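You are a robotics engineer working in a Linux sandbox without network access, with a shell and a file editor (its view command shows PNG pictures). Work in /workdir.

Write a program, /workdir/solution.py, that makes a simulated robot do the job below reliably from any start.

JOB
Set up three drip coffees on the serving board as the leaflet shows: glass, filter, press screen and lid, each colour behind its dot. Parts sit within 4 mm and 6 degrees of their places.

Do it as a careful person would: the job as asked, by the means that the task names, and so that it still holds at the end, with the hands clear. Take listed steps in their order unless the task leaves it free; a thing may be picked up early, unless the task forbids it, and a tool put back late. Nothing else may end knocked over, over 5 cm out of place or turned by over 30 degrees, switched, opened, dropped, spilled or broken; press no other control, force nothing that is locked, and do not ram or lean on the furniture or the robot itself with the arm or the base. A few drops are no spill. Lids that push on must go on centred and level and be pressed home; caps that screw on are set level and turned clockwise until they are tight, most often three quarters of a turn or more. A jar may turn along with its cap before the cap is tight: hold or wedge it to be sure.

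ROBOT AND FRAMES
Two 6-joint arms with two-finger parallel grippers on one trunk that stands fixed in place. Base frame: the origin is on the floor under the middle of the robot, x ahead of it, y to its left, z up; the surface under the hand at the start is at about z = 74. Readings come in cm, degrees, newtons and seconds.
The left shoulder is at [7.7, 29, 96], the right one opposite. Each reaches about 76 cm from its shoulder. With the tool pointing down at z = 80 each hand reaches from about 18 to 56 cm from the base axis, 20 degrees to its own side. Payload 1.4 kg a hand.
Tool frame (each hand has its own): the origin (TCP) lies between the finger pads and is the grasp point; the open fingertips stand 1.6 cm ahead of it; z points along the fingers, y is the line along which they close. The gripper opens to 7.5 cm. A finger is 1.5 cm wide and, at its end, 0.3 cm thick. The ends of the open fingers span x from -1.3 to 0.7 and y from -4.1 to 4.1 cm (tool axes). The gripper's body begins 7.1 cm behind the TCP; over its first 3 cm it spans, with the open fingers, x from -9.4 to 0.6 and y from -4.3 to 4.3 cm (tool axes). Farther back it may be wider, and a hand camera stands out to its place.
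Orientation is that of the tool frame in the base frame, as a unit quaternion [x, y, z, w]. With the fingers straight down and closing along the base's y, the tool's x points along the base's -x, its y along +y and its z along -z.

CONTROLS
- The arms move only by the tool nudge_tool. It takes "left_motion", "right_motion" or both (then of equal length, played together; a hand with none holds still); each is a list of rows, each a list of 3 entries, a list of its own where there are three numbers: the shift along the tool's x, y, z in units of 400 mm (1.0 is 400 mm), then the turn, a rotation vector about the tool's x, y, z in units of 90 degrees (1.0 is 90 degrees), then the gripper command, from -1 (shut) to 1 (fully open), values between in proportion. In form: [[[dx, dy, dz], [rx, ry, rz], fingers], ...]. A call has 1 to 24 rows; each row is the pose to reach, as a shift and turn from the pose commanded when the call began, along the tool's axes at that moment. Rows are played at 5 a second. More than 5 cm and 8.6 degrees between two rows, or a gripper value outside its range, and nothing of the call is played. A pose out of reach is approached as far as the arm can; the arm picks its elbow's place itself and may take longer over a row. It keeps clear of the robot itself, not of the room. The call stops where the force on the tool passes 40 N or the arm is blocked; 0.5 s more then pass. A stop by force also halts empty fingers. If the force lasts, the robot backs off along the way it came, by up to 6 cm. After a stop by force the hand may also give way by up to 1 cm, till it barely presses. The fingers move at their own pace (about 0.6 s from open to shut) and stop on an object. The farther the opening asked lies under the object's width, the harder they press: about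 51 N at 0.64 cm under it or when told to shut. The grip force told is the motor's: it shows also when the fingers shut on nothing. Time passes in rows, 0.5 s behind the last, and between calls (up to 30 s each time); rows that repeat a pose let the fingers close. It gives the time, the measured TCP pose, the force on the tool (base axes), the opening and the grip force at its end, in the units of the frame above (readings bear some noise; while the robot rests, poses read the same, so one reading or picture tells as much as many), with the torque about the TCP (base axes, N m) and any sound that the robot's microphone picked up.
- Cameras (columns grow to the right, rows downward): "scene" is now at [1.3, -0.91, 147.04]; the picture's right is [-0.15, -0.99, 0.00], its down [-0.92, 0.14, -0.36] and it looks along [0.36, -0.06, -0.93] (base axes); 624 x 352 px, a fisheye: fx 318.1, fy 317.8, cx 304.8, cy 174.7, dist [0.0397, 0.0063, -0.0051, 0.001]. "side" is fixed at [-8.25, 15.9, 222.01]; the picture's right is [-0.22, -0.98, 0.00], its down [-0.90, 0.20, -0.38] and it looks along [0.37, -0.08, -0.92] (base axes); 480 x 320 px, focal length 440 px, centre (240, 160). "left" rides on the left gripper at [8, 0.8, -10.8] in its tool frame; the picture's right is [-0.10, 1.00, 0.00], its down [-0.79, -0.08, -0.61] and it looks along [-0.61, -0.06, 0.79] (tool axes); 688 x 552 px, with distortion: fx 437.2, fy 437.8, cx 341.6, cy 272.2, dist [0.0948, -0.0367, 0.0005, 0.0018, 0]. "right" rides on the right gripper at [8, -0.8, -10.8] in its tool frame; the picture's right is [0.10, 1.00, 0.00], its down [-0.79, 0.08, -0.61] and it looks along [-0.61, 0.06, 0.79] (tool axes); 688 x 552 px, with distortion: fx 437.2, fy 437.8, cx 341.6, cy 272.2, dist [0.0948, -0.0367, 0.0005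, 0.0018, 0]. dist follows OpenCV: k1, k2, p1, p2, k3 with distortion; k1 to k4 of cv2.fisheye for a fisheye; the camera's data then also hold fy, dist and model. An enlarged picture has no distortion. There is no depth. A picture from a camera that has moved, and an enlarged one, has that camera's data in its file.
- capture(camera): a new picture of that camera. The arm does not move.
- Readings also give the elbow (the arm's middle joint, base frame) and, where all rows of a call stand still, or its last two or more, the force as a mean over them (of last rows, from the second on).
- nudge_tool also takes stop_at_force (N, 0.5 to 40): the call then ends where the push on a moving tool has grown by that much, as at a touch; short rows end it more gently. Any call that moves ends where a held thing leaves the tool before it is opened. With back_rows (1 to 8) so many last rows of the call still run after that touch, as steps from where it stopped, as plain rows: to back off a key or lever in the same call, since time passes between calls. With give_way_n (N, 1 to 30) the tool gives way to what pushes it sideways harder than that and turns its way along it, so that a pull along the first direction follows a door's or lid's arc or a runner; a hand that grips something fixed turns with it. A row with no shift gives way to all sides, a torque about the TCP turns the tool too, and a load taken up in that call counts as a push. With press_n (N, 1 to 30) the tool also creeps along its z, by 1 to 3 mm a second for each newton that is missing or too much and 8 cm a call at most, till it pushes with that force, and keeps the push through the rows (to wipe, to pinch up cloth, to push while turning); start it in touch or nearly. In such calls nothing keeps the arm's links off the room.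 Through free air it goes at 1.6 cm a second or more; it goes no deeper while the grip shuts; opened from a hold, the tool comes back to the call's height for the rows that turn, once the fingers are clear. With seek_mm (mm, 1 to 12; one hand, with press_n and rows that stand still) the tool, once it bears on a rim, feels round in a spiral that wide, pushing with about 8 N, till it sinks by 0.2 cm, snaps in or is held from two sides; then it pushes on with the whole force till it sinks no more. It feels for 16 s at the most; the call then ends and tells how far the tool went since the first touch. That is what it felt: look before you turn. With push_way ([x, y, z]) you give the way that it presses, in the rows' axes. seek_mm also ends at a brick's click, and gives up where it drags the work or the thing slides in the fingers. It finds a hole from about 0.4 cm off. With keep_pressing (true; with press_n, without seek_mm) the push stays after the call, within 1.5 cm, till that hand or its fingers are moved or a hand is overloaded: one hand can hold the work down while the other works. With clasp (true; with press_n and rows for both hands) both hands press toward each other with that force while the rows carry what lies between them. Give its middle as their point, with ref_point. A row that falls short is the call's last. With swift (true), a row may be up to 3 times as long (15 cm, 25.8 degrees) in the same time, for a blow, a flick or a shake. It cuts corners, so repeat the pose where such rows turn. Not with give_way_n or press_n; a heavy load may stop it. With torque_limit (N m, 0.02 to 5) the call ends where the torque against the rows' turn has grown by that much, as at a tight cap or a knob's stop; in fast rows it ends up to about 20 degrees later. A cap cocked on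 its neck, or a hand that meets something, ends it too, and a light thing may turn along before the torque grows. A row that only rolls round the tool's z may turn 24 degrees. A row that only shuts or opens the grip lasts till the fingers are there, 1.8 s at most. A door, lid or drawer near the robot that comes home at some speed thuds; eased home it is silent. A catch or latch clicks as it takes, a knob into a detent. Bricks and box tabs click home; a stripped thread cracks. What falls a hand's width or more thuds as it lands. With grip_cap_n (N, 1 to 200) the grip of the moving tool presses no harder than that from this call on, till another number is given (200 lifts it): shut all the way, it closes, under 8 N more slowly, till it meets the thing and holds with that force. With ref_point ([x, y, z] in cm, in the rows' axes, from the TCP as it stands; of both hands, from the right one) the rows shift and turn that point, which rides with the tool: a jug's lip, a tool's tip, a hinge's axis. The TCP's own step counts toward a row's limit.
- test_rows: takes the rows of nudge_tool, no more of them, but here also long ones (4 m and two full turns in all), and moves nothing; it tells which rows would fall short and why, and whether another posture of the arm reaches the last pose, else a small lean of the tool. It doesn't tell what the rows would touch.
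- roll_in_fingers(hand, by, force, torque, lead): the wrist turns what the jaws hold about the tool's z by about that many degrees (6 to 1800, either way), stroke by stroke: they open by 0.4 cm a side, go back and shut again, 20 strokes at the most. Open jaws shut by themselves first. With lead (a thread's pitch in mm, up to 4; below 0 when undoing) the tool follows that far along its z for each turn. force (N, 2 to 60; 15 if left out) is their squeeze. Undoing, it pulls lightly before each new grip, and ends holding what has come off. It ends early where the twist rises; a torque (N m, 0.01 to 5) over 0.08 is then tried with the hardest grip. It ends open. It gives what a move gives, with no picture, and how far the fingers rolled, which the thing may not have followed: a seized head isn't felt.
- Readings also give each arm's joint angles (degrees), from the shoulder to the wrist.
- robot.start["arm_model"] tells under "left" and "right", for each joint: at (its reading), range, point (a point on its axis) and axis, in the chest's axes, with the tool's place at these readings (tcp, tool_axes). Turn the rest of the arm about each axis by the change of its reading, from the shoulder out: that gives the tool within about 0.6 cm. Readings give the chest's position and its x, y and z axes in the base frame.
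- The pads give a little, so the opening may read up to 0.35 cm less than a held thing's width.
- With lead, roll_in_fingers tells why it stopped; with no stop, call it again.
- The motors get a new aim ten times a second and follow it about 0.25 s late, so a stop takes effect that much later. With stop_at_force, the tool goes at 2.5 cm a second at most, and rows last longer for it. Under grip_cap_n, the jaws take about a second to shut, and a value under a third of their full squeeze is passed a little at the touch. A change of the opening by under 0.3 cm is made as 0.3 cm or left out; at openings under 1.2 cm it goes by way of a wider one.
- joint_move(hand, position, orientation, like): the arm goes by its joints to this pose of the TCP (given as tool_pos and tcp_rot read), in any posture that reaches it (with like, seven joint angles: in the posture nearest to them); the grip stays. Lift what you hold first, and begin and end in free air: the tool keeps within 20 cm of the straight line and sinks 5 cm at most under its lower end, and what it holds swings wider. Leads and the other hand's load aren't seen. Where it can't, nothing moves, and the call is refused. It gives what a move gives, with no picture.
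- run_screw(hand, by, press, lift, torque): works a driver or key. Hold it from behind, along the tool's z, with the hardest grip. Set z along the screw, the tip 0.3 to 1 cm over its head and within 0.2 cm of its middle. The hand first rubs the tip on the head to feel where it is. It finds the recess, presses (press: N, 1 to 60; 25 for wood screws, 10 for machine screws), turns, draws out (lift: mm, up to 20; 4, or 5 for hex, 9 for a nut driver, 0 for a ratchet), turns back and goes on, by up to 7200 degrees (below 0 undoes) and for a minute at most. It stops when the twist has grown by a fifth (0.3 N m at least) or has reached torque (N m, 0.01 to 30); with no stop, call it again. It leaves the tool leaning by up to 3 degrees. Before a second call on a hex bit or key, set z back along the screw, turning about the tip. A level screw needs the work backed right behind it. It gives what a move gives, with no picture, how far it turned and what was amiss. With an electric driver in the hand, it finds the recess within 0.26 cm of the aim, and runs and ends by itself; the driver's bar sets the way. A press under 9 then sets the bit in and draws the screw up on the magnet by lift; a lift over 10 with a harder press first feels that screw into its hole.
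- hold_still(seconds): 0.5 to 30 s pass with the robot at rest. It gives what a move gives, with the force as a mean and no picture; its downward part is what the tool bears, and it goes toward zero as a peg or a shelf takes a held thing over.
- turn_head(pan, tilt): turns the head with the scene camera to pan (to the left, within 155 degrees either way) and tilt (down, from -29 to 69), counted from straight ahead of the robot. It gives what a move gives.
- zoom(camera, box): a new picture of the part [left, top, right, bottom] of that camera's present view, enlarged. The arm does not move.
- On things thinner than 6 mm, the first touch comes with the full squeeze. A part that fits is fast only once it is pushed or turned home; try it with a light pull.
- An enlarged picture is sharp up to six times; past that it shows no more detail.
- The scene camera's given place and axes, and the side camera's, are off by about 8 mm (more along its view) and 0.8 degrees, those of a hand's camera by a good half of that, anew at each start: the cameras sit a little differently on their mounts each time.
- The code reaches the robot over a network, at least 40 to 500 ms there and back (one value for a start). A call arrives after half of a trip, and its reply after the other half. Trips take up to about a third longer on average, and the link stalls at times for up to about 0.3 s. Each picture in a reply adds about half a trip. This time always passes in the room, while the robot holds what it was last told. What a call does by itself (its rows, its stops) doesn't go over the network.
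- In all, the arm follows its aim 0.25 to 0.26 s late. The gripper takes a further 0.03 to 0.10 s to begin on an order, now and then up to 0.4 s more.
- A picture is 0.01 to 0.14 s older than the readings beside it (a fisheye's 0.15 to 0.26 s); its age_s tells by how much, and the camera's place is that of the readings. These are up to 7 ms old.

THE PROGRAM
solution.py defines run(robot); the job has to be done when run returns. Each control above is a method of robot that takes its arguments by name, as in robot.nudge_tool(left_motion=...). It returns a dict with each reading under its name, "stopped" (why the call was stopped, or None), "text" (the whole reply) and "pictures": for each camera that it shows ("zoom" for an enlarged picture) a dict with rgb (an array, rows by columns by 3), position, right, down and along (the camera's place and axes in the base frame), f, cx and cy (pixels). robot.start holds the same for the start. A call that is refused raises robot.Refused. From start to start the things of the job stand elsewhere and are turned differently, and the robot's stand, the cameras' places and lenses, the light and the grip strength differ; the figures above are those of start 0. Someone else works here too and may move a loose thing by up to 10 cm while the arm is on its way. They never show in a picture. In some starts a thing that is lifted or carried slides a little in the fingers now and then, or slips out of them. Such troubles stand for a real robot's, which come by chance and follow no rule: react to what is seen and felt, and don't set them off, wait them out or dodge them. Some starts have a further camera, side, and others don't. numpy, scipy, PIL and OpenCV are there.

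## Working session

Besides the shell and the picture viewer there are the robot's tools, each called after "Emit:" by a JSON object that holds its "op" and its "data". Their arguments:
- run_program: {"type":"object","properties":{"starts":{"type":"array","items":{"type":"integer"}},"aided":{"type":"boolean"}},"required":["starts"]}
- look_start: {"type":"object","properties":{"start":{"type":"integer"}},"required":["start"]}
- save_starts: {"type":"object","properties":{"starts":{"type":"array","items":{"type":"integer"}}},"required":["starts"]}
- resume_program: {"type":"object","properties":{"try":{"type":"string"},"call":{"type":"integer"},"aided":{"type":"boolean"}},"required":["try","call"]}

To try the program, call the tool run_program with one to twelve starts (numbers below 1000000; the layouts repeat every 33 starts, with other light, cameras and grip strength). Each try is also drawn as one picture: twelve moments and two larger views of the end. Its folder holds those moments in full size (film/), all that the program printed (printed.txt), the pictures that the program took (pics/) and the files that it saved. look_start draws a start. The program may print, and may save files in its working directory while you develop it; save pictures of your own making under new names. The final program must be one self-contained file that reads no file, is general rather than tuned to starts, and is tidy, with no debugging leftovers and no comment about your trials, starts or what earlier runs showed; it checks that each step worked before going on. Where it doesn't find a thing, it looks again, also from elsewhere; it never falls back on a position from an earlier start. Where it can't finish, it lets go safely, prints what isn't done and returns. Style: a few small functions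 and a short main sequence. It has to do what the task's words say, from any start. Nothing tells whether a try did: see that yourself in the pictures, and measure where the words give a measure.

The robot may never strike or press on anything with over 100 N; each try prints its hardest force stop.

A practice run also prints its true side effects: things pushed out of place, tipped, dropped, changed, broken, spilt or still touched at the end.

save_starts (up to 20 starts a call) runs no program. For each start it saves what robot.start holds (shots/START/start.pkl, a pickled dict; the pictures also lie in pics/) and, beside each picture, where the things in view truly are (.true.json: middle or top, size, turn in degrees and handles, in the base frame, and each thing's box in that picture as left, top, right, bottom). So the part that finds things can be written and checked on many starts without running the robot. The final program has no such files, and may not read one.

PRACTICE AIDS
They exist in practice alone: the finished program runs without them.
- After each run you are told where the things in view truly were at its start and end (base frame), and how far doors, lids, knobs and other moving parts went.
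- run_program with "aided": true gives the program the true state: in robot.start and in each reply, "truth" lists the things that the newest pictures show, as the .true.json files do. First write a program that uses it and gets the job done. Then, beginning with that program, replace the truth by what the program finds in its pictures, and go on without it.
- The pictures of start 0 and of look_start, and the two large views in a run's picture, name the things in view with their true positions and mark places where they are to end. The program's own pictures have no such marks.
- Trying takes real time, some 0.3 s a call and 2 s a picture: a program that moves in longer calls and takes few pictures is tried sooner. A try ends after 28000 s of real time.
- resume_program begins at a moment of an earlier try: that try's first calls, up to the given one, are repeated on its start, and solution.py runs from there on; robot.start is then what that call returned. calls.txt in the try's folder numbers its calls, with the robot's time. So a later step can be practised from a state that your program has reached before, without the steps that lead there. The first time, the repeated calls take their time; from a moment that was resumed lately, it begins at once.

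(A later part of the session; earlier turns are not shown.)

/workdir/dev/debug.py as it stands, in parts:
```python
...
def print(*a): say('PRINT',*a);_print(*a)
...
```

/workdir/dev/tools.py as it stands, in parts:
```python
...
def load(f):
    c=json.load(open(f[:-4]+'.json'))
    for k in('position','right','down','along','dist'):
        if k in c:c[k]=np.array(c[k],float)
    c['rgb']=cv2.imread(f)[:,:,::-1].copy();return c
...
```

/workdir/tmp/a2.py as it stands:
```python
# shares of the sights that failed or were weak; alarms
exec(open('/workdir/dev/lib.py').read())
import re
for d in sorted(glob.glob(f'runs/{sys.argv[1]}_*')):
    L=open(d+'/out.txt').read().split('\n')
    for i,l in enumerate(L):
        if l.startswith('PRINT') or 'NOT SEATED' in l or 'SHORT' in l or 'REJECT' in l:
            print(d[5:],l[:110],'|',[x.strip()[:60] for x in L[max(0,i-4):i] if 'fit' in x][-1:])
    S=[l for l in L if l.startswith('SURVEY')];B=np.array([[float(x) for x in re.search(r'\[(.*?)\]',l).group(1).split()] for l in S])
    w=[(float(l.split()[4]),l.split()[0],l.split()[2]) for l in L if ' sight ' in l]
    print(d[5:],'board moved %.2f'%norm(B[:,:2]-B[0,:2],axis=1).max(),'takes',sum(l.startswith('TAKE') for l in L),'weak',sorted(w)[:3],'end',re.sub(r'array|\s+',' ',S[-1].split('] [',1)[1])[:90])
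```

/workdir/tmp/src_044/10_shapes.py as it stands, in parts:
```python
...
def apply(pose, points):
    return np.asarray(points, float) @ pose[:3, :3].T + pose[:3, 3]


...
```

```bash
cd /workdir; cat src/70_job.py; python3 tmp/a2.py 046
```

```text
# ---------------------------------------------------------------- the job

ROUNDS, EASY = 30, 13
OFF_AXIS = {"glass": 0.38, "filter": 0.33, "screen": 0.42, "lid": 0.38}
RELAY_SPOTS = [pose_of((34, y, TABLE)) for y in (0, 7, -7, 14, -14)]


def toward(start, goal, limit):
    """An upright pose like start, shifted along the table toward the goal by limit cm at most."""
    way = (goal - start)[:3, 3] * (1, 1, 0)
    return shifted(start, unit(way) * min(norm(way), limit))


class Bench:
    """What is known of the table: the board, the stack in each recess, and the loose parts."""

    def __init__(self, robot):
        self.head = Head(robot)
        self.arms = [Arm(robot, "left"), Arm(robot, "right")]
        self.board, self.colours, self.stacks, self.loose = None, [], [[], [], []], []
        self.misses, self.chance = 0, np.random.default_rng(0)

    @property
    def placed(self):
        return [part for stack in self.stacks for part in stack]

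    @property
    def things(self):
        return [self.board] + self.placed + self.loose if self.board else []

    def wanted(self):
        return [(kind, colour if kind in COLOURED else "")
                for colour, stack in zip(self.colours, self.stacks) for kind in ORDER[len(stack):]]

    def open_stations(self, kind):
        return [station for station, stack in enumerate(self.stacks) if len(stack) == ORDER.index(kind)]

    def axis(self, station):
        return self.board.pose @ pose_of((*RECESSES[station], 0))

    def next_part(self, station):
        """The part that goes on a stack, as near the recess's axis as what bears it allows."""
        stack, axis = self.stacks[station], self.axis(station)
        kind = ORDER[len(stack)]
        under = toward(stack[:2][-1].pose, axis, 0.12) if stack else axis
        return Thing(kind, shifted(under, GRIPS[kind].seat * UP), self.colours[station] if kind in COLOURED else "")

    def park(self, arms):
        for arm in arms:
            if apart(arm.pose, arm.rest)[0] > 5:
                arm.move(*route(arm, arm.rest, self.things, lowest=94))

    def make_way(self, worker):
        self.park([arm for arm in self.arms if arm is not worker])

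    def clear_hands(self):
        """Put back what is held, and draw both hands off the table."""
        for arm in self.arms:
            if holds(arm):
                put_back(arm, self.things)
            elif arm.opening == 0:
                arm.held = None
                arm.set_fingers(min(arm.gap + 1.0, 7.5))
        self.park(self.arms)
        for arm in self.arms:
            if arm.mount is None:
                arm.calibrate()

    def read_board(self, views):
        guesses = board_guesses(views[0])
        if self.board is None:
            board = self.head.level(views, find_board(views[0], guesses, [], 1.0))
            self.colours = dot_colours(views[0], board)
        else:
            load = [part.moved(inv(self.board.pose)) for part in self.placed]
            board = find_board(views[0], [self.board, *guesses], load, 0.02)
            self.stacks = [[part.moved(board.pose @ inv(self.board.pose)) for part in stack] for stack in self.stacks]
        self.board = board

    def read_stack(self, view, station):
        """Take a station's stack to be what the head sees; gives its top part if that is out of place."""
        stack = self.stacks[station]
        around = [thing for thing in [self.board] + self.placed if thing not in stack]
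        while len(stack) < len(ORDER):
            stack.append(self.next_part(station))
        glass, cup, screen, lid = seen = [seen_at(view, part, around + stack[:k]) for k, part in enumerate(stack)]
        del stack[4 if lid else 3 if cup and screen else 2 if cup else 1 if glass else 0:]
        if not stack:
            return []
        top, seat = seen[len(stack) - 1], stack.pop().pose
        if not is_seated(top, seat) or misfit(top, self.axis(station))[0] > OFF_AXIS[top.kind]:
            return [top]
        stack.append(replace(top, pose=toward(seat, top.pose, 1.0)))
        return []

    def survey(self):
        views = self.head.views((0, 14, -14)[self.misses // 2 % 3], [(50, y, 76) for y in (0, 38, -38)], 105)
        self.read_board(views)
        self.loose = [part for station in range(3) for part in self.read_stack(views[0], station)]
        self.loose += find_parts(views, self.missing(), self.things)
        if self.misses:
            self.loose += find_parts(views, self.missing(), self.things, fallen=True)

    def missing(self):
        wanted = self.wanted()
        for part in self.loose:
            wanted.remove((part.kind, part.colour))
        return wanted

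    def plans(self, part, goal):
        return [plan for arm in self.arms for plan in plans_for(arm, part, goal, self.things)]

    def relays(self, part, goal):
        """Costs and plans that bring a part to a free spot from which it is easy to place, or stand it up there."""
        others = [thing for thing in self.things if thing is not part]
        for spot in RELAY_SPOTS:
            resting = Thing(part.kind, spot)
            if not stands_free(resting, others, 2.0):
                continue
            onward = min([plan.cost for plan in self.plans(resting, goal)], default=np.inf)
            plans = (self.plans(part, spot) if not part.fallen else
                     [plan for arm in self.arms for plan in rightings(arm, part, resting.place, others)])
            if onward < EASY or part.fallen:
                yield from ((plan.cost + min(onward, EASY) + 3, plan, None) for plan in plans)

    def options(self, kind):
        """Plans with their stations: easy ones first, then hard ones and those by way of a relay spot.

        Far stations come before near ones. After misses chance has a say, so that other plans get a turn.
        """
        def ranked(options):
            return [option[1:] for option in sorted(options, key=lambda option: option[0]
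                                                    + self.chance.uniform(0, 2 * max(self.misses - 1, 0)))]

        jobs = [(part, self.next_part(station).pose, station)
                for station in self.open_stations(kind)
                for part in self.loose if part.kind == kind and part.colour in ("", self.colours[station])]
        direct = [(plan.cost - 1.3 * abs(goal[1, 3] - 50 * np.sign(part.place[1] - self.board.place[1])), plan, station)
                  for part, goal, station in jobs if not part.fallen for plan in self.plans(part, goal)]
        yield from ranked(option for option in direct if option[1].cost < EASY)
        yield from ranked([(plan.cost, plan, station) for _, plan, station in direct if plan.cost >= EASY]
                          + [option for part, goal, _ in jobs for option in self.relays(part, goal)])

    def search(self, arm, kind):
        """Look for parts of a kind anew with a hand camera, from where it sees along the board's far side."""
        self.make_way(arm)
        lookout = pose_of(self.board.place + (4, 19 * arm.side, 22), tool_axes(0, 22) @ turn(75 * arm.side * UP))
        arm.opening = 7.5
        arm.move(*route(arm, arm.within_reach(lookout), self.things))
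        view = arm.look()
        sight(arm, view, self.placed + [self.board], self.loose, 3.5)
        doubted = [part for part in self.loose if part.kind == kind]
        self.loose = [part for part in self.loose if part not in doubted]
        self.loose += find_parts([view], [want for want in self.missing() if want[0] == kind], self.things)
        for part in doubted:
            if (kind, part.colour) in self.missing() and stands_free(part, self.loose, -1.2):
                self.loose.append(part)

    def choose(self, kind):
        """A plan that an arm can play; where there is none, or after misses, the hands look round first."""
        for looker in [self.arms[self.misses % 2] if self.misses > 2 else None] + self.arms[::-1]:
            if looker:
                self.search(looker, kind)
            for plan, station in islice(self.options(kind), 40):
                self.make_way(plan.arm)
                if plan.arm.reaches(plan.grasp, plan.release):
                    return plan, station
        raise Setback(f"no {kind} is found within reach")

    def work(self):
        """Bring the parts of the first kind that is wanted to their places, or one to a relay spot."""
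        kind = ORDER[min(len(stack) for stack in self.stacks)]
        while self.open_stations(kind):
            plan, station = self.choose(kind)
            if plan.part.lean > 15:
                examine(plan.arm, plan.part, plan.grasp, self.things)
                plan, station = self.choose(kind)
            take(plan.arm, plan.part, plan.grasp, self.things)
            self.loose.remove(plan.part)
            if station is None:
                self.loose.append(set_down(plan.arm, plan.goal, plan.release, self.things))
                self.misses += 1
                return
            part = put(plan.arm, plan.goal, plan.release, self.stacks[station][:2][::-1] + [self.board], self.things)
            if not is_seated(part, plan.goal):
                raise Setback(f"the {kind} does not look seated")
            self.stacks[station].append(replace(part, pose=plan.goal))
            self.misses = 0


def run(robot):
    bench = Bench(robot)
    for _ in range(ROUNDS):
        try:
            bench.clear_hands()
            bench.survey()
            if not bench.wanted():
                return
            bench.work()
        except (Setback, robot.Refused) as setback:
            print(f"Looking again: {setback}.")
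            bench.misses += 1
            if bench.misses > 6:
                break
    with suppress(Setback, robot.Refused):
        bench.clear_hands()
    print("Not done:", ", ".join(f"{colour} {kind}".strip() for kind, colour in bench.wanted()) or "all of it")
046_start100 board moved 0.04 takes 12 weak [(0.51, 'fit171', 'screen'), (0.52, 'fit65', 'board'), (0.53, 'fit124', 'glass')] end 4, 4, 4] [ ([0.05, 0.02]),  ([-0.05, 0.13]),  ([-0.1 , 0.14])] missing [] off-table []
046_start101 board moved 0.01 takes 12 weak [(0.45, 'fit71', 'board'), (0.49, 'fit191', 'screen'), (0.51, 'fit192', 'screen')] end 4, 4, 4] [ ([-0.09, 0.03]),  ([-0.05, 0.16]),  ([ 0.02, -0.01])] missing [] off-table []
046_start102 PRINT Looking again: the screen is not where it was. | ['fit165 sight screen share 0.11 m 0.11 [ 0.04 -0.02  0.11] [-']
046_start102 board moved 0.03 takes 13 weak [(0.11, 'fit165', 'screen'), (0.5, 'fit164', 'screen'), (0.52, 'fit195', 'screen')] end 4, 4, 4] [ ([-0.09, -0.03]),  ([ 0.16, -0.04]),  ([-0.05, 0.09])] missing [] off-table []
046_start103 board moved 0.04 takes 12 weak [(0.44, 'fit59', 'board'), (0.54, 'fit57', 'board'), (0.55, 'fit163', 'screen')] end 4, 4, 4] [ ([ 0.01, -0.01]),  ([-0.08, -0.01]),  ([0.11, 0.11])] missing [] off-table []
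046_start105 board moved 0.03 takes 12 weak [(0.53, 'fit162', 'screen'), (0.54, 'fit161', 'screen'), (0.57, 'fit159', 'filter')] end 4, 4, 4] [ ([-0.15, 0.07]),  ([-0.04, -0.07]),  ([ 0.03, -0. ])] missing [] off-table []
046_start110   at release [0.02 0.15 0.58] [ 0.1 -0.2 -0. ] NOT SEATED | ['fit236 sight filter share 0.67 m 0.66 [ 0.18 -0.17  0.01] [ ']
046_start110 board moved 0.01 takes 12 weak [(0.5, 'fit260', 'filter'), (0.51, 'fit189', 'screen'), (0.53, 'fit177', 'screen')] end 4, 4, 4] [ ([-0.12, 0.05]),  ([0.09, 0.28]),  ([0.1 , 0.11])] missing [] off-table []
046_start111 board moved 0.02 takes 12 weak [(0.44, 'fit31', 'glass'), (0.44, 'fit46', 'glass'), (0.51, 'fit127', 'glass')] end 4, 4, 4] [ ([0.03, 0.08]),  ([-0.04, 0.14]),  ([0.02, 0.12])] missing [] off-table []
046_start114 PRINT Looking again: the fingers did not get round the screen. | []
046_start114 board moved 0.07 takes 14 weak [(0.37, 'fit177', 'screen'), (0.45, 'fit176', 'screen'), (0.45, 'fit31', 'glass')] end 4, 4, 4] [ ([0.02, 0.13]),  ([-0.06, -0.1 ]),  ([ 0.03, -0.04])] missing [] off-table []
046_start117 PRINT Looking again: the board is not where it was. | ['fit58 sight board share 0.14 m 0.14 [-0.17 -0.11  0.07] [-0.']
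046_start117 PRINT Looking again: the filter is not where it was. | ['fit146 sight filter share 0.35 m 0.33 [1.56 3.31 0.17] [-2. ']
046_start117 PRINT Looking again: the right arm did not get there (stopped in row 6 (right hand): the held thing left the t | []
046_start117 board moved 0.07 takes 16 weak [(0.14, 'fit58', 'board'), (0.35, 'fit146', 'filter'), (0.4, 'fit31', 'glass')] end 4, 4, 4] [ ([-0.03, 0.07]),  ([0.08, 0.14]),  ([0.01, 0.05])] missing [] off-table []
046_start118 board moved 0.04 takes 12 weak [(0.52, 'fit60', 'board'), (0.53, 'fit119', 'glass'), (0.56, 'fit181', 'screen')] end 4, 4, 4] [ ([ 0.13, -0.14]),  ([0.09, 0.18]),  ([0.04, 0.1 ])] missing [] off-table []
046_start119 board moved 0.01 takes 12 weak [(0.54, 'fit31', 'glass'), (0.55, 'fit67', 'board'), (0.56, 'fit126', 'glass')] end 4, 4, 4] [ ([-0.13, 0.09]),  ([0.18, 0.09]),  ([0.04, 0.12])] missing [] off-table []
046_start99 board moved 0.05 takes 12 weak [(0.45, 'fit70', 'board'), (0.48, 'fit31', 'glass'), (0.49, 'fit189', 'screen')] end 4, 4, 4] [ ([ 0.09, -0.09]),  ([-0.1 , 0.26]),  ([-0.08, 0.03])] missing [] off-table []
```

```bash
cd /workdir; cat dev/debug.py | head -120; cat dev/show.py | head -60
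```

```text
# ======== development wrapper
import pickle,traceback,time,sys
np.set_printoptions(precision=2,suppress=True,linewidth=200)
LOG=[];FITS=[];OUT=[];PICS=[];ARMS=[]
def say(*a): OUT.append(' '.join(str(x) for x in a))
def rv(m): return Rotation.from_matrix(m[:3,:3]).as_rotvec(degrees=True)
class Proxy:
    def __init__(s,r): s.r=r;s.start=r.start;s.Refused=r.Refused;s.n=0
    def __getattr__(s,name):
        def f(**k):
            r=getattr(s.r,name)(**k);s.n+=1
            e={a:b for a,b in r.items() if a not in('pictures','arm_model')};e.update(n=s.n,name=name,args=k);LOG.append(e)
            for c,p in r.get('pictures',{}).items():
                p['id']=len(PICS);p['call']=s.n;PICS.append(dict(p,rgb=cv2.imencode('.jpg',p['rgb'],[1,97,cv2.IMWRITE_JPEG_SAMPLING_FACTOR,cv2.IMWRITE_JPEG_SAMPLING_FACTOR_444])[1]))
            if name=='nudge_tool':
                h='left' if 'left_motion' in k else 'right'
                say(f"{s.n:3d} t{r['t']:.0f} {h[0]} rows {len(k[h+'_motion'])}",np.array(r[h+'_tool_pos']),'F',np.array(r[h+'_ft_force']),'gap',r[h+'_finger_gap'],r[h+'_finger_force'],r['stopped'] or '','SHORT' if 'out of reach' in r['text'] else '',r.get('sound') or r.get('sounds') or '')
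            return r
        return f
_locate=locate
def locate(view,things,others=(),*a,**k):
    m=_locate(view,things,others,*a,**k)
    who=sys._getframe(1).f_code.co_name
    FITS.append(dict(pic=view.picture['id'],pose=view.pose.copy(),free=np.packbits(view.free),things=[(t.kind,t.pose,t.colour,t.fallen) for t in things],others=[(t.kind,t.pose,t.colour,t.fallen) for t in others],a=a,k=k,match=tuple(m),who=who))
    say(f"      fit{len(FITS)-1} {who} {things[0].kind} share {m.share:.2f} m {m.merit:.2f}",apply(m.motion,things[0].place)-things[0].place,rv(m.motion).round(1))
    return m
_correct=Arm.correct
def correct(self,motion):
    ok=_correct(self,motion);say('        err',self.error[:3,3],rv(self.error).round(1),'' if ok else 'REJECTED');return ok
Arm.correct=correct
SIGHTS=[]
_sight=sight
def sight(arm,view,things,others,reach):
    _sight(arm,view,things,others,reach)
    SIGHTS.append(dict(call=view.picture['call'],fit=len(FITS)-1,arm=arm.name,pose=arm.pose,who=sys._getframe(1).f_code.co_name,reach=reach,things=[(t.kind,t.pose,t.colour,t.fallen) for t in things],held=arm.held and (arm.held.kind,arm.pose@arm.held.pose,arm.held.colour)))
_take=take
def take(arm,part,grasp,*a):
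    say('TAKE',arm.name,part.kind,part.colour,part.place,'FALLEN %.0f to %.0f'%(part.lean,bearing(part.pose[:3,2])) if part.fallen else '','tilt %.0f'%np.degrees(np.arccos(-grasp[2,2])),'head %.0f'%bearing(grasp[:3,2]));return _take(arm,part,grasp,*a)
_put=put
def put(arm,seat,release,*a):
    say('PUT',seat[:3,3],'head %.0f'%bearing(release[:3,2]));p=_put(arm,seat,release,*a)
    if p is not None: say('  placed',apply(inv(seat),p.place),lean_between(seat,p.pose).round(1))
    return p
_sd=set_down
def set_down(arm,place,release,*a):
    say('SETDOWN',place[:3,3],'lean %.0f'%Thing('glass',place).lean,'tilt %.0f'%np.degrees(np.arccos(-release[2,2])),'head %.0f'%bearing(release[:3,2]),'y %.0f'%bearing(release[:3,1]));return _sd(arm,place,release,*a)
_lower=lower_into
def lower_into(arm,seat,*a):
    ok=_lower(arm,seat,*a);p=arm.held.moved(arm.pose);say('  at release',apply(inv(seat),p.place),lean_between(seat,p.pose).round(1),'' if ok else 'NOT SEATED');return ok
_survey=Bench.survey
def survey(self):
    _survey(self);say('SURVEY',self.board.place,[len(x) for x in self.stacks],[apply(inv(self.axis(i)),x[-1].place)[:2] for i,x in enumerate(self.stacks) if x],'missing',self.missing(),'off-table',[(p.kind,p.place,round(misfit(p,np.eye(4))[2])) for p in self.loose if p.place[2]>74.5 or misfit(p,np.eye(4))[2]>3])
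Bench.survey=survey
_print=print
def print(*a): say('PRINT',*a);_print(*a)
_run=run
def run(robot):
    t0=time.process_time();P=Proxy(robot)
    try: _run(P)
    except Exception: say(traceback.format_exc());_print(traceback.format_exc()[-400:])
    _print('calls',P.n,'pics',len(PICS),'cpu %.0f'%(time.process_time()-t0))
    pickle.dump(dict(log=LOG,fits=FITS,pics=PICS,sights=SIGHTS),open('log.pkl','wb'));open('out.txt','w').write('\n'.join(OUT)+'\n')
_examine=examine
def examine(arm,part,*a):
    b=(part.lean,bearing(part.pose[:3,2]));_examine(arm,part,*a);say('EXAMINE',part.kind,'%.0f to %.0f ->'%b,'%.0f to %.0f'%(part.lean,bearing(part.pose[:3,2])))
exec(open('/workdir/dev/lib.py').read())
D=loadrun(sys.argv[1]);cols=int(sys.argv[2]);full=sys.argv[3]!='c'
mont([showfit(D,int(i),scale=float(sys.argv[3]) if full else 1,full=full) for i in sys.argv[4:]],cols,'/workdir/tmp/m.png')
```

```bash
cd /workdir; grep -nE "TAKE|PUT|SETDOWN|release|placed|PRINT|SURVEY|SHORT" runs/046_start117/out.txt | cut -c1-220
```

```text
34:SURVEY [53.55 -2.69 74.  ] [0, 0, 0] [] missing [] off-table []
35:TAKE right glass  [44.71 19.43 74.  ]  tilt 39 head 52
46:PUT [ 54.66 -13.18  75.2 ] head 19
66:  at release [ 0.06 -0.    0.14] [0.2 0.  0. ] 
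73:  placed [ 0.12  0.01 -0.06] [-0.3  1.   0. ]
75:TAKE left glass  [39.93 31.72 74.  ]  tilt 30 head 3
85:PUT [54.55 -2.68 75.2 ] head -34
111:  at release [ 0.33 -0.23  0.35] [-0.6 -1.  -0. ] 
116:PRINT Looking again: the board is not where it was.
148:SURVEY [53.54 -2.71 74.01] [0, 0, 1] [array([0.2 , 0.05])] missing [] off-table [('glass', array([55.42, -3.03, 75.31]), 14)]
149:TAKE left glass  [55.42 -3.03 75.31]  tilt 41 head -33
159:PUT [54.44  7.8  75.21] head -25
179:  at release [-0.01  0.02  0.21] [-0.2 -0.2 -0. ] 
186:  placed [ 0.27 -0.07 -0.08] [-0.3 -0.2 -0. ]
187:TAKE left glass  [58.64 20.01 74.  ]  tilt 36 head -11
197:PUT [54.54 -2.7  75.21] head -58
216:  at release [ 0.01 -0.06  0.07] [-0.3  0.3 -0. ] 
223:  placed [ 0.09 -0.2  -0.06] [-0.1 -0.4 -0. ]
255:SURVEY [53.53 -2.7  74.02] [1, 1, 1] [array([0.19, 0.01]), array([ 0.08, -0.14]), array([0.2 , 0.04])] missing [] off-table []
256:TAKE left filter yellow [63.38 31.15 74.  ]  tilt 39 head 25
259:PRINT Looking again: the filter is not where it was.
290:SURVEY [53.53 -2.7  74.03] [1, 1, 1] [array([0.2 , 0.01]), array([ 0.08, -0.14]), array([0.2 , 0.04])] missing [] off-table []
291:TAKE left filter yellow [65.92 36.08 74.  ]  tilt 42 head 42
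301:PUT [54.55 -2.73 82.13] head -34
316:  at release [-0.03  0.02 -0.  ] [-0.1 -0.1 -0. ] 
323:  placed [ 0.07 -0.1  -0.08] [-0.5 -0.5 -0. ]
324:TAKE left filter red [49.94 33.61 74.  ]  tilt 27 head 5
334:PUT [54.5   7.81 82.13] head -25
349:  at release [-0.07  0.01  0.03] [-0.2 -0.2 -0. ] 
356:  placed [ 0.05 -0.09 -0.06] [-0.2 -0.3 -0. ]
357:TAKE left filter blue [51.84 45.21 74.  ]  tilt 27 head 18
367:SETDOWN [34.  0. 74.] lean 0 tilt 27 head -47 y 43
404:SURVEY [53.53 -2.71 74.02] [2, 2, 1] [array([ 0.13, -0.05]), array([ 0.07, -0.08]), array([0.2 , 0.05])] missing [] off-table []
405:TAKE right filter blue [33.83 -0.49 74.  ]  tilt 27 head 47
415:PUT [ 54.72 -13.17  82.12] head 19
417:PRINT Looking again: the right arm did not get there (stopped in row 6 (right hand): the held thing left the tool; the commanded pose is now the measured one).
449:SURVEY [53.62 -2.71 74.03] [2, 2, 1] [array([ 0.13, -0.06]), array([ 0.05, -0.09]), array([0.19, 0.04])] missing [] off-table []
450:TAKE right filter blue [35.95 -1.29 74.  ]  tilt 27 head 44
460:PUT [ 54.8  -13.18  82.13] head 19
474:  at release [0.1  0.04 0.1 ] [ 0.2 -0.2  0. ] 
481:  placed [ 0.16  0.04 -0.03] [ 0.1 -0.2  0. ]
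512:SURVEY [53.54 -2.7  74.  ] [2, 2, 2] [array([ 0.13, -0.04]), array([ 0.07, -0.08]), array([0.25, 0.03])] missing [] off-table []
513:TAKE left screen  [ 38.23 -14.09  74.  ]  tilt 30 head -54
524:PUT [54.45  7.8  84.5 ] head -25
542:  at release [ 0.03 -0.09  0.03] [-0.2  0.1 -0. ] 
549:  placed [-0.04  0.05  0.11] [-0.1  0.7 -0. ]
551:TAKE right screen  [ 48.83 -32.84  74.  ]  tilt 30 head -4
561:PUT [54.54 -2.7  84.5 ] head 29
579:  at release [-0.04  0.06  0.14] [ 0.1 -0.   0. ] 
586:  placed [-0.   -0.19  0.1 ] [ 0.   0.5 -0. ]
587:TAKE right screen  [ 58.52 -25.24  74.  ]  tilt 27 head 5
597:PUT [ 54.77 -13.18  84.5 ] head 19
613:  at release [0.03 0.03 0.06] [ 0.2 -0.3  0. ] 
620:  placed [-0.09 -0.02  0.07] [0.5 1.1 0. ]
651:SURVEY [53.53 -2.7  74.01] [3, 3, 3] [array([ 0.15, -0.02]), array([0.19, 0.  ]), array([0.12, 0.07])] missing [] off-table []
652:TAKE right lid red [ 47.38 -46.13  74.  ]  tilt 42 head -21
662:PUT [54.45  7.8  87.31] head 38
676:  at release [ 0.02  0.04 -0.04] [-0.1  0.1 -0. ] 
683:  placed [-0.01  0.01 -0.05] [ 0.1 -0.1  0. ]
684:TAKE right lid yellow [ 55.93 -34.9   74.  ]  tilt 33 head -6
694:PUT [54.53 -2.69 87.31] head 29
710:  at release [-0.01 -0.06  0.06] [-0.1 -0.2 -0. ] 
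717:  placed [ 0.04 -0.02 -0.01] [ 0.1 -0.1  0. ]
718:TAKE right lid blue [ 69.68 -39.6   74.  ]  tilt 42 head -9
728:PUT [ 54.76 -13.18  87.31] head 19
743:  at release [-0.04 -0.05  0.07] [ 0.  -0.1  0. ] 
750:  placed [ 0.    0.   -0.02] [-0.1  0.3 -0. ]
781:SURVEY [53.53 -2.7  74.01] [4, 4, 4] [array([-0.03,  0.07]), array([0.08, 0.14]), array([0.01, 0.05])] missing [] off-table []
```

```bash
cd /workdir; sed -n 75,160p runs/046_start117/out.txt | cut -c1-200
```

```text
TAKE left glass  [39.93 31.72 74.  ]  tilt 30 head 3
 34 t70 l rows 11 [36.37 31.69 87.06] F [1.6 0.9 1.4] gap 7.5 0.1   
      fit45 sight glass share 0.54 m 0.53 [-0.37 -0.31 -1.03] [-0.4  4.3 -0. ]
        err [-0.67  0.21  0.76] [ 0.4 -4.3  0. ] 
 36 t74 l rows 8 [40.04 31.46 80.23] F [0.7 0.1 1. ] gap 7.5 0.1   
      fit46 sight glass share 0.53 m 0.52 [-0.11 -0.05  0.04] [ 0.2 -0.2 -0. ]
        err [-0.53  0.28  0.72] [ 0.2 -4.   0. ] 
 38 t76 l rows 4 [39.82 31.41 79.  ] F [1.  0.  2.7] gap 7.5 0.1   
 39 t78 l rows 5 [39.8  31.41 78.95] F [0.3 0.3 1.6] gap 5.48 19.7   
 40 t80 l rows 3 [39.54 31.41 81.75] F [-3.3  0.8 -3.4] gap 5.48 19.1   
PUT [54.55 -2.68 75.2 ] head -34
 41 t84 l rows 17 [52.42 -0.97 85.57] F [-4.9  4.  -2.4] gap 5.48 19.3   
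      fit47 watch_hold glass share 0.47 m 0.41 [ 0.09  0.02 -0.06] [0.  0.1 0. ]
      fit48 watch_hold glass share 0.48 m 0.48 [ 0.1   0.02 -0.08] [-0.  -0.1 -0. ]
      fit49 watch_hold glass share 0.48 m 0.48 [ 0.09  0.02 -0.08] [-0.  -0.1 -0. ]
      fit50 sight board share 0.69 m 0.68 [-0.33  0.27 -0.43] [1.3 3.4 0.7]
        err [-0.35  0.02  0.34] [-1.3 -3.4 -0.7] 
 43 t88 l rows 4 [54.45 -2.47 82.74] F [ 1.6 -2.5 -0.1] gap 5.43 22.4   
      fit51 watch_hold glass share 0.47 m 0.44 [-0.03  0.    0.07] [-0.1 -0.2  0.1]
      fit52 watch_hold glass share 0.48 m 0.48 [-0.03 -0.    0.1 ] [-0.1 -0.1  0.1]
      fit53 watch_hold glass share 0.48 m 0.48 [-0.03 -0.    0.1 ] [-0.1 -0.1  0.1]
      fit54 sight board share 0.67 m 0.66 [0.16 0.15 0.06] [0.  0.  0.3]
        err [-0.51 -0.13  0.27] [-1.3 -3.4 -1. ] 
 45 t91 l rows 3 [54.45 -2.12 81.76] F [ 8.9 -6.  -1.9] gap 5.43 22.5   
 46 t92 l rows 2 [54.54 -2.29 81.91] F [ 8.3 -5.2 -1.5] gap 5.43 22.9   
 47 t94 l rows 4 [54.57 -2.19 80.66] F [ 1.7 -1.1 -1.2] gap 5.43 22.6   
      fit55 watch_hold glass share 0.52 m 0.51 [ 0.02 -0.    0.01] [ 0.   0.1 -0. ]
      fit56 watch_hold glass share 0.60 m 0.59 [-0.11 -0.01 -0.17] [ 0.2 -2.1 -0.1]
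      fit57 sight board share 0.66 m 0.65 [ 0.04 -0.1   0.03] [-0.1 -0.1 -0.2]
        err [-0.55 -0.04  0.25] [-1.3 -3.3 -0.8] 
 49 t96 l rows 2 [54.8  -2.45 81.01] F [ 8.1 -5.8  1.4] gap 5.43 22.7   
 50 t97 l rows 2 [54.99 -2.56 80.98] F [ 4.3 -2.5  9.6] gap 5.43 22.7   
 51 t98 l rows 2 [55.4  -2.89 81.28] F [-8.4  4.9 10.6] gap 5.41 22.5   
 52 t100 l rows 3 [55.34 -2.89 81.19] F [-4.8  4.6 14. ] gap 5.41 22.3   
 53 t101 l rows 3 [55.18 -2.6  81.04] F [-1.7  1.5 18.1] gap 5.41 22.4   
 54 t102 l rows 3 [55.01 -2.61 80.81] F [-4.3  2.3 19.9] gap 5.41 21.4   
  at release [ 0.33 -0.23  0.35] [-0.6 -1.  -0. ] 
 55 t104 l rows 5 [52.5  -0.93 78.12] F [ 7.1 -4.4 -2. ] gap 7.5 0.1   
 56 t106 l rows 4 [51.78 -0.4  82.61] F [-4.5  2.8 -1.3] gap 7.5 0.0   
 57 t107 l rows 4 [48.54  1.69 82.87] F [-6.6  4.3 -0.7] gap 7.5 0.0   
      fit58 sight board share 0.14 m 0.14 [-0.17 -0.11  0.07] [-0.8  0.3 -0.1]
PRINT Looking again: the board is not where it was.
 59 t114 l rows 24 [25.38 44.49 97.41] F [-2.5 -1.5 -2.6] gap 7.5 0.1   
 60 t115 l rows 3 [22.62 48.05 97.6 ] F [-2.2 -2.5 -1.6] gap 7.5 0.0   
      fit59 find_board board share 0.70 m 0.70 [-0.01 -0.03  0.01] [ 0. -0. -0.]
      fit60 find_board board share 0.22 m 0.22 [0.03 0.25 0.  ] [-0.  -0.   0.6]
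      fit61 find_board board share 0.71 m 0.71 [0.32 0.33 0.01] [ 0.  -0.   0.5]
      fit62 find_board board share 0.73 m 0.73 [ 0.26 -0.04  0.01] [ 0.  -0.   0.5]
      fit63 find_board board share 0.27 m 0.27 [0.05 0.16 0.  ] [-0.  -0.   0.8]
      fit64 seen_at glass share 0.13 m 0.13 [-0.1  -0.01 -0.  ] [-0.  0.  0.]
      fit65 seen_at glass share 0.15 m 0.12 [-0.92 -0.03  0.  ] [2.5 5.2 0. ]
      fit66 seen_at filter share 0.13 m 0.13 [-0.28  0.2   0.  ] [0. 0. 0.]
      fit67 seen_at filter share 0.14 m 0.13 [-0.36  0.2  -0.01] [ 3.4  1.4 -0. ]
      fit68 seen_at screen share 0.10 m 0.10 [-0.03 -0.06 -0.  ] [0. 0. 0.]
      fit69 seen_at screen share 0.10 m 0.10 [-0.03 -0.06  0.01] [0.  0.6 0. ]
      fit70 seen_at lid share 0.11 m 0.11 [ 0.01 -0.    0.  ] [ 0. -0. -0.]
      fit71 seen_at lid share 0.13 m 0.11 [-0.35  0.1  -0.01] [ 1.4 -1.9  0. ]
      fit72 seen_at glass share 0.39 m 0.37 [-0.37  0.46 -0.  ] [-0. -0.  0.]
      fit73 seen_at glass share 0.81 m 0.67 [ 0.88 -0.33  0.1 ] [ -7.3 -11.5   0. ]
      fit74 seen_at filter share 0.21 m 0.21 [-0.08 -0.1   0.  ] [-0. -0. -0.]
      fit75 seen_at filter share 0.27 m 0.20 [-0.72 -0.39 -0.07] [-5.1  9.2  0. ]
      fit76 seen_at screen share 0.22 m 0.16 [-0.75  0.71 -0.  ] [ 0. -0. -0.]
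      fit77 seen_at screen share 0.20 m 0.18 [-0.6   0.22 -0.04] [ 0.5 -1.1 -0. ]
      fit78 seen_at lid share 0.19 m 0.18 [-0.4   0.09 -0.  ] [-0.  0.  0.]
      fit79 seen_at lid share 0.20 m 0.20 [-0.01 -0.05 -0.02] [0.4 1.3 0. ]
      fit80 seen_at glass share 0.86 m 0.86 [ 0.2   0.05 -0.  ] [-0.  0. -0.]
      fit81 seen_at glass share 0.87 m 0.86 [ 0.25  0.03 -0.09] [-0.1  0.2 -0. ]
      fit82 seen_at filter share 0.24 m 0.19 [ 0.83 -0.41  0.  ] [-0. -0. -0.]
      fit83 seen_at filter share 0.24 m 0.17 [-0.23 -0.9   0.02] [ 0.1  6.  -0. ]
      fit84 seen_at screen share 0.37 m 0.24 [-1.27  0.72 -0.  ] [-0. -0.  0.]
      fit85 seen_at screen share 0.37 m 0.36 [-0.45 -0.14 -0.02] [ 0.7  0.5 -0. ]
      fit86 seen_at lid share 0.23 m 0.23 [0.13 0.21 0.  ] [-0. -0.  0.]
      fit87 seen_at lid share 0.29 m 0.21 [ 0.42 -0.54 -0.02] [3.4 7.6 0. ]
SURVEY [53.54 -2.71 74.01] [0, 0, 1] [array([0.2 , 0.05])] missing [] off-table [('glass', array([55.42, -3.03, 75.31]), 14)]
TAKE left glass  [55.42 -3.03 75.31]  tilt 41 head -33
 65 t136 l rows 24 [50.3   0.63 87.77] F [-4.7  3.  -0.8] gap 7.5 0.1   
      fit88 sight glass share 0.75 m 0.75 [-0.46 -0.1   0.04] [-0.2  0.4 -0. ]
        err [-0.17  0.02  0.19] [-1.1 -3.7 -0.8] 
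 67 t139 l rows 8 [53.64 -1.9  81.74] F [-2.4  2.  -0.4] gap 7.5 0.1   
      fit89 sight glass share 0.57 m 0.57 [-0.04 -0.02 -0.02] [-0.  0. -0.]
        err [-0.13  0.03  0.21] [-1.  -3.7 -0.8] 
 69 t141 l rows 4 [53.86 -2.04 80.59] F [-4.1  2.5  1. ] gap 7.5 0.1   
 70 t144 l rows 5 [53.9  -2.07 80.5 ] F [ 0.4 -0.4  0.1] gap 5.48 19.7   
 71 t145 l rows 3 [53.64 -1.93 83.05] F [-1.   0.2 -2.6] gap 5.48 20.1   
PUT [54.44  7.8  75.21] head -25
 72 t147 l rows 7 [52.73  8.81 85.6 ] F [ 3.4 -1.4 -2.6] gap 5.48 20.5   
```

```bash
cd /workdir; sed -n 254,262p runs/046_start117/out.txt | cut -c1-200; grep -n -B14 -A3 "PRINT" runs/046_start114/out.txt | cut -c1-200;  grep -n -B10 -A3 "PRINT" runs/046_start102/out.txt | cut -c1-200
```

```text
      fit145 seen_at lid share 0.29 m 0.21 [ 0.43 -0.57 -0.03] [2.  8.2 0. ]
SURVEY [53.53 -2.7  74.02] [1, 1, 1] [array([0.19, 0.01]), array([ 0.08, -0.14]), array([0.2 , 0.04])] missing [] off-table []
TAKE left filter yellow [63.38 31.15 74.  ]  tilt 39 head 25
110 t217 l rows 20 [60.56 29.58 83.77] F [-6.1  0.7 -0.5] gap 7.5 0.1   
      fit146 sight filter share 0.35 m 0.33 [1.56 3.31 0.17] [-2.   0.8  0. ]
PRINT Looking again: the filter is not where it was.
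112 t223 l rows 23 [22.54 48.27 97.5 ] F [2.7 1.1 0.7] gap 7.5 0.0   
      fit147 find_board board share 0.69 m 0.69 [-0.01  0.    0.02] [ 0. -0.  0.]
      fit148 find_board board share 0.19 m 0.19 [ 0.04  0.22 -0.01] [-0.   0.   0.5]
379-  placed [-0.03 -0.09  0.05] [ 0.2 -0.  -0. ]
380-TAKE right screen  [60.7  -7.31 74.  ]  tilt 27 head 23
381-191 t391 r rows 11 [56.78 -8.03 89.16] F [-3.7 -1.5  0.4] gap 4.49 0.0   
382-      fit176 sight screen share 0.45 m 0.43 [ 1.03 -0.6  -1.13] [-0.4  5.3  0. ]
383-        err [-1.64 -0.2  -0.6 ] [-1.6 -2.9 -0.4] 
384-193 t395 r rows 11 [60.59 -7.95 79.5 ] F [1.4 0.7 0.4] gap 4.49 0.0   
385-      fit177 sight screen share 0.37 m 0.32 [-0.48  0.37 -0.59] [-1.2 -0.7  0. ]
386-        err [-1.09 -0.68 -0.02] [-0.4 -2.2 -0.4] 
387-195 t398 r rows 5 [60.65 -7.07 77.1 ] F [ 8.1  3.  -2.8] gap 4.49 0.1   
388-196 t400 r rows 3 [60.94 -7.08 77.95] F [-2.7 -1.1 -0.6] gap 4.49 0.0   
389-197 t401 r rows 2 [60.79 -7.06 77.63] F [-9.9 -4.5  0.3] gap 4.49 0.3   
390-198 t403 r rows 2 [60.53 -7.06 77.36] F [ 9.3  3.9 -2.6] gap 4.49 0.1   
391-199 t404 r rows 3 [60.78 -7.04 77.58] F [-6.6 -3.3  1.2] gap 4.49 0.1   
392-200 t406 r rows 2 [60.41 -7.18 77.38] F [ 8.9  2.6 -1.9] gap 4.49 0.2   
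393:PRINT Looking again: the fingers did not get round the screen.
394-201 t412 r rows 24 [ 32.4  -37.4   93.71] F [ 4.3 -1.4 -0.2] gap 4.49 0.1   
395-202 t414 r rows 7 [ 23.07 -47.27  98.17] F [-0.4  1.7 -2.6] gap 4.49 0.0   
396-      fit178 find_board board share 0.65 m 0.65 [-0.01 -0.    0.01] [0. 0. 0.]
335-        err [-0.17 -0.44 -0.01] [-0.3 -0.4  0.4] 
336-      fit163 put screen share 0.66 m 0.66 [-0.17  0.15  0.02] [ 0.5  1.3 -0. ]
337-  placed [-0.13  0.11  0.06] [0.2 1.1 0. ]
338-163 t285 l rows 19 [22.31 48.36 98.02] F [-3.  -2.9 -3.5] gap 2.08 0.1   
339-TAKE right screen  [ 46.2  -26.48  74.  ]  tilt 27 head 5
340-165 t289 r rows 15 [ 42.4  -25.59  83.42] F [ 0.1 -1.   1.6] gap 4.51 0.1   
341-      fit164 sight screen share 0.50 m 0.50 [ 0.35 -0.63 -0.2 ] [-1.3 -1.  -0. ]
342-        err [-0.19 -0.68 -0.4 ] [-1.2  2.1  2.4] 
343-167 t292 r rows 7 [ 46.02 -26.04  79.31] F [-0.5  0.6  2.7] gap 4.51 0.1   
344-      fit165 sight screen share 0.11 m 0.11 [ 0.04 -0.02  0.11] [-0.2  0.  -0. ]
345:PRINT Looking again: the screen is not where it was.
346-169 t297 r rows 20 [ 22.36 -47.31  98.41] F [1.1 0.9 0.8] gap 4.51 0.0   
347-      fit166 find_board board share 0.71 m 0.71 [-0.01  0.    0.01] [ 0. -0.  0.]
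348-      fit167 find_board board share 0.20 m 0.19 [ 0.59 -1.1  -0.  ] [-0.   0.   1.4]
```

```bash
cd /workdir; cat > tmp/d1.py <<'E'
import pickle,sys,numpy as np
from scipy.spatial.transform import Rotation as R
np.set_printoptions(precision=2,suppress=True,linewidth=200)
D=pickle.load(open(f'runs/{sys.argv[1]}/log.pkl','rb'))
a,b=int(sys.argv[2]),int(sys.argv[3])
prev={}
for e in D['log']:
    if e['name']=='nudge_tool':
        h='left' if 'left_motion' in e['args'] else 'right'
        if a<=e['n']<=b and h in prev:
            row=e['args'][h+'_motion'][-1];Rm=R.from_quat(prev[h][1])
            q=R.from_quat(e[h+'_tcp_rot'])
            print(e['n'],'cmd',Rm.apply(np.array(row[0])*40),Rm.apply(np.array(row[1])*90),'got',np.array(e[h+'_tool_pos'])-prev[h][0],(q*Rm.inv()).as_rotvec(degrees=True),'F',e[h+'_ft_force'],e[h+'_joint angles'])
            if len(sys.argv)>4: print('    ',e['text'][:300].replace('\n',' '))
    for h in('left','right'):
        if h+'_tool_pos' in e: prev[h]=(np.array(e[h+'_tool_pos']),e[h+'_tcp_rot'])
E
python3 tmp/d1.py 046_start117 41 57; python3 tmp/d1.py 046_start117 54 55 t;  python3 tmp/d1.py 046_start114 191 201
```

```text
41 cmd [ 12.8  -32.6    3.62] [ -1.36  -4.51 -36.65] got [ 12.88 -32.38   3.82] [ -0.8   -4.2  -36.26] F [-4.9, 4.0, -2.4] [33.9, 52.1, 0.0, 59.8, 38.6, 90.6, 0.1]
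43 cmd [ 1.94 -1.38 -3.06] [0.76 3.22 0.31] got [ 2.03 -1.5  -2.83] [ 0.6   2.75 -0.09] F [1.6, -2.5, -0.1] [33.7, 66.0, 0.0, 39.0, 48.0, 89.5, 0.3]
45 cmd [ 0.05  0.3  -0.78] [0.26 0.74 0.69] got [ 0.    0.35 -0.98] [0.36 0.79 0.52] F [8.9, -6.0, -1.9] [33.4, 67.2, 0.0, 38.8, 48.0, 89.5, 0.6]
46 cmd [ 0.14 -0.11  0.17] [-0.19  0.03  0.19] got [ 0.09 -0.17  0.15] [-0.2  -0.03  0.34] F [8.3, -5.2, -1.5] [33.4, 67.8, 0.0, 37.2, 48.8, 89.5, 1.0]
47 cmd [ 0.05  0.06 -1.2 ] [ 0.01  0.06 -0.14] got [ 0.03  0.1  -1.25] [0.01 0.14 0.13] F [1.7, -1.1, -1.2] [33.3, 68.1, 0.0, 39.5, 46.4, 89.4, 1.0]
49 cmd [-0.02 -0.14 -0.07] [ 1.33  1.41 -0.48] got [ 0.23 -0.26  0.35] [ 0.96  1.14 -0.61] F [8.1, -5.8, 1.4] [33.4, 74.3, 0.0, 25.8, 55.2, 89.4, 0.5]
50 cmd [-0.13  0.07 -0.46] [0.32 0.39 0.09] got [ 0.19 -0.11 -0.03] [-0.13 -0.34  0.1 ] F [4.3, -2.5, 9.6] [33.4, 75.3, 0.0, 24.1, 55.7, 89.4, 0.5]
51 cmd [-0.32  0.18 -0.43] [ 0.45  0.73 -0.  ] got [ 0.41 -0.33  0.3 ] [-1.08 -1.27 -0.14] F [-8.4, 4.9, 10.6] [33.4, 73.4, 0.0, 27.7, 52.3, 89.4, 0.5]
52 cmd [-0.73  0.51 -0.73] [1.53 2.01 0.13] got [-0.06  0.   -0.09] [0.36 0.04 0.1 ] F [-4.8, 4.6, 14.0] [33.5, 73.9, 0.0, 26.7, 53.0, 89.6, 0.6]
53 cmd [-0.67  0.51 -0.64] [1.16 1.97 0.04] got [-0.16  0.29 -0.15] [0.28 0.64 0.12] F [-1.7, 1.5, 18.1] [33.4, 74.1, 0.0, 26.6, 53.6, 89.5, 0.6]
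54 cmd [-0.51  0.22 -0.49] [ 0.88  1.33 -0.08] got [-0.17 -0.01 -0.23] [ 0.26  0.3  -0.18] F [-4.3, 2.3, 19.9] [33.5, 74.4, 0.0, 26.4, 54.0, 89.6, 0.5]
55 cmd [-0. -0.  0.] [ 0.  0. -0.] got [-2.51  1.68 -2.69] [4.48 6.92 0.01] F [7.1, -4.4, -2.0] [33.4, 77.7, 0.0, 24.3, 61.0, 89.5, 0.5]
56 cmd [-0.69  0.47  4.5 ] [-0.  0.  0.] got [-0.72  0.53  4.49] [-0.03 -0.11  0.01] F [-4.5, 2.8, -1.3] [33.4, 71.3, 0.0, 27.0, 64.6, 89.4, 0.5]
57 cmd [-3.32  2.24 -0.  ] [0. 0. 0.] got [-3.24  2.09  0.26] [-0.26 -0.53 -0.13] F [-6.6, 4.3, -0.7] [33.4, 53.5, 0.0, 60.9, 47.9, 89.4, 0.4]
54 cmd [-0.51  0.22 -0.49] [ 0.88  1.33 -0.08] got [-0.17 -0.01 -0.23] [ 0.26  0.3  -0.18] F [-4.3, 2.3, 19.9] [33.5, 74.4, 0.0, 26.4, 54.0, 89.6, 0.5]
     t: 102.3 left_tool_pos: [55.01, -2.61, 80.81] left_tcp_rot: [0.278, 0.936, -0.068, 0.208] left_ft_force: [-4.3, 2.3, 19.9] left_wrist_torque: [-0.36, -0.55, 0.04] left_finger_gap: 5.41 left_finger_force: 21.4 left_joint angles: [33.5, 74.4, 0.0, 26.4, 54.0, 89.6, 0.5] left_elbow: [28.9, 14.91, 103.1
55 cmd [-0. -0.  0.] [ 0.  0. -0.] got [-2.51  1.68 -2.69] [4.48 6.92 0.01] F [7.1, -4.4, -2.0] [33.4, 77.7, 0.0, 24.3, 61.0, 89.5, 0.5]
     t: 104.2 left_tool_pos: [52.5, -0.93, 78.12] left_tcp_rot: [0.281, 0.948, -0.048, 0.14] left_ft_force: [7.1, -4.4, -2.0] left_mean force: [3.98, -2.63, 1.28] left_wrist_torque: [-0.01, -0.1, 0.04] left_finger_gap: 7.5 left_finger_force: 0.1 left_joint angles: [33.4, 77.7, 0.0, 24.3, 61.0, 89.5, 0.5]
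191 cmd [ 10.88 -17.76  -4.54] [ -7.1   13.69 -21.65] got [ 10.97 -17.73  -4.39] [ -6.78  13.45 -21.74] F [-3.7, -1.5, 0.4] [23.1, 48.6, 0.0, 58.2, 42.8, 89.3, 0.8]
193 cmd [ 3.89  0.16 -9.83] [-0.72  5.62  0.3 ] got [ 3.81  0.08 -9.66] [-0.65  5.62  0.1 ] F [1.4, 0.7, 0.4] [21.2, 75.4, 0.0, 27.3, 52.4, 87.1, -0.3]
195 cmd [ 0.14  0.82 -1.93] [-1.1  -0.71  0.21] got [ 0.06  0.88 -2.4 ] [-1.17 -0.49  0.32] F [8.1, 3.0, -2.8] [22.3, 79.3, 0.0, 24.9, 51.0, 88.5, 0.0]
196 cmd [ 0.07 -0.01  0.5 ] [ 0.03 -0.27 -0.04] got [ 0.29 -0.01  0.85] [ 0.34 -0.53  0.04] F [-2.7, -1.1, -0.6] [22.2, 79.1, 0.0, 23.4, 52.0, 88.4, 0.0]
197 cmd [-0.22 -0.   -0.35] [-0.3   0.26 -0.08] got [-0.15  0.02 -0.32] [-0.22  0.1  -0.17] F [-9.9, -4.5, 0.3] [22.3, 78.7, 0.0, 24.9, 51.1, 88.6, 0.0]
198 cmd [-0.07 -0.02 -0.03] [-0.08  0.17  0.1 ] got [-0.26  0.   -0.27] [-0.25  0.54  0.09] F [9.3, 3.9, -2.6] [22.4, 78.6, 0.0, 25.7, 51.0, 88.6, 0.0]
199 cmd [ 0.19 -0.02  0.24] [ 0.17 -0.38  0.  ] got [0.25 0.02 0.22] [ 0.18 -0.33  0.03] F [-6.6, -3.3, 1.2] [22.4, 79.7, 0.0, 22.9, 52.3, 88.6, 0.0]
200 cmd [-0.06 -0.04  0.02] [-0.01 -0.05 -0.03] got [-0.37 -0.14 -0.2 ] [-0.36  0.64 -0.03] F [8.9, 2.6, -1.9] [22.4, 78.7, 0.0, 25.3, 51.7, 88.7, 0.0]
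201 cmd [-28.07 -30.14  16.64] [  0.12  13.01 -46.49] got [-28.01 -30.22  16.33] [  0.66  12.18 -46.42] F [4.3, -1.4, -0.2] [-16.9, -1.0, 0.0, 114.5, 53.8, 89.8, 7.3]
```

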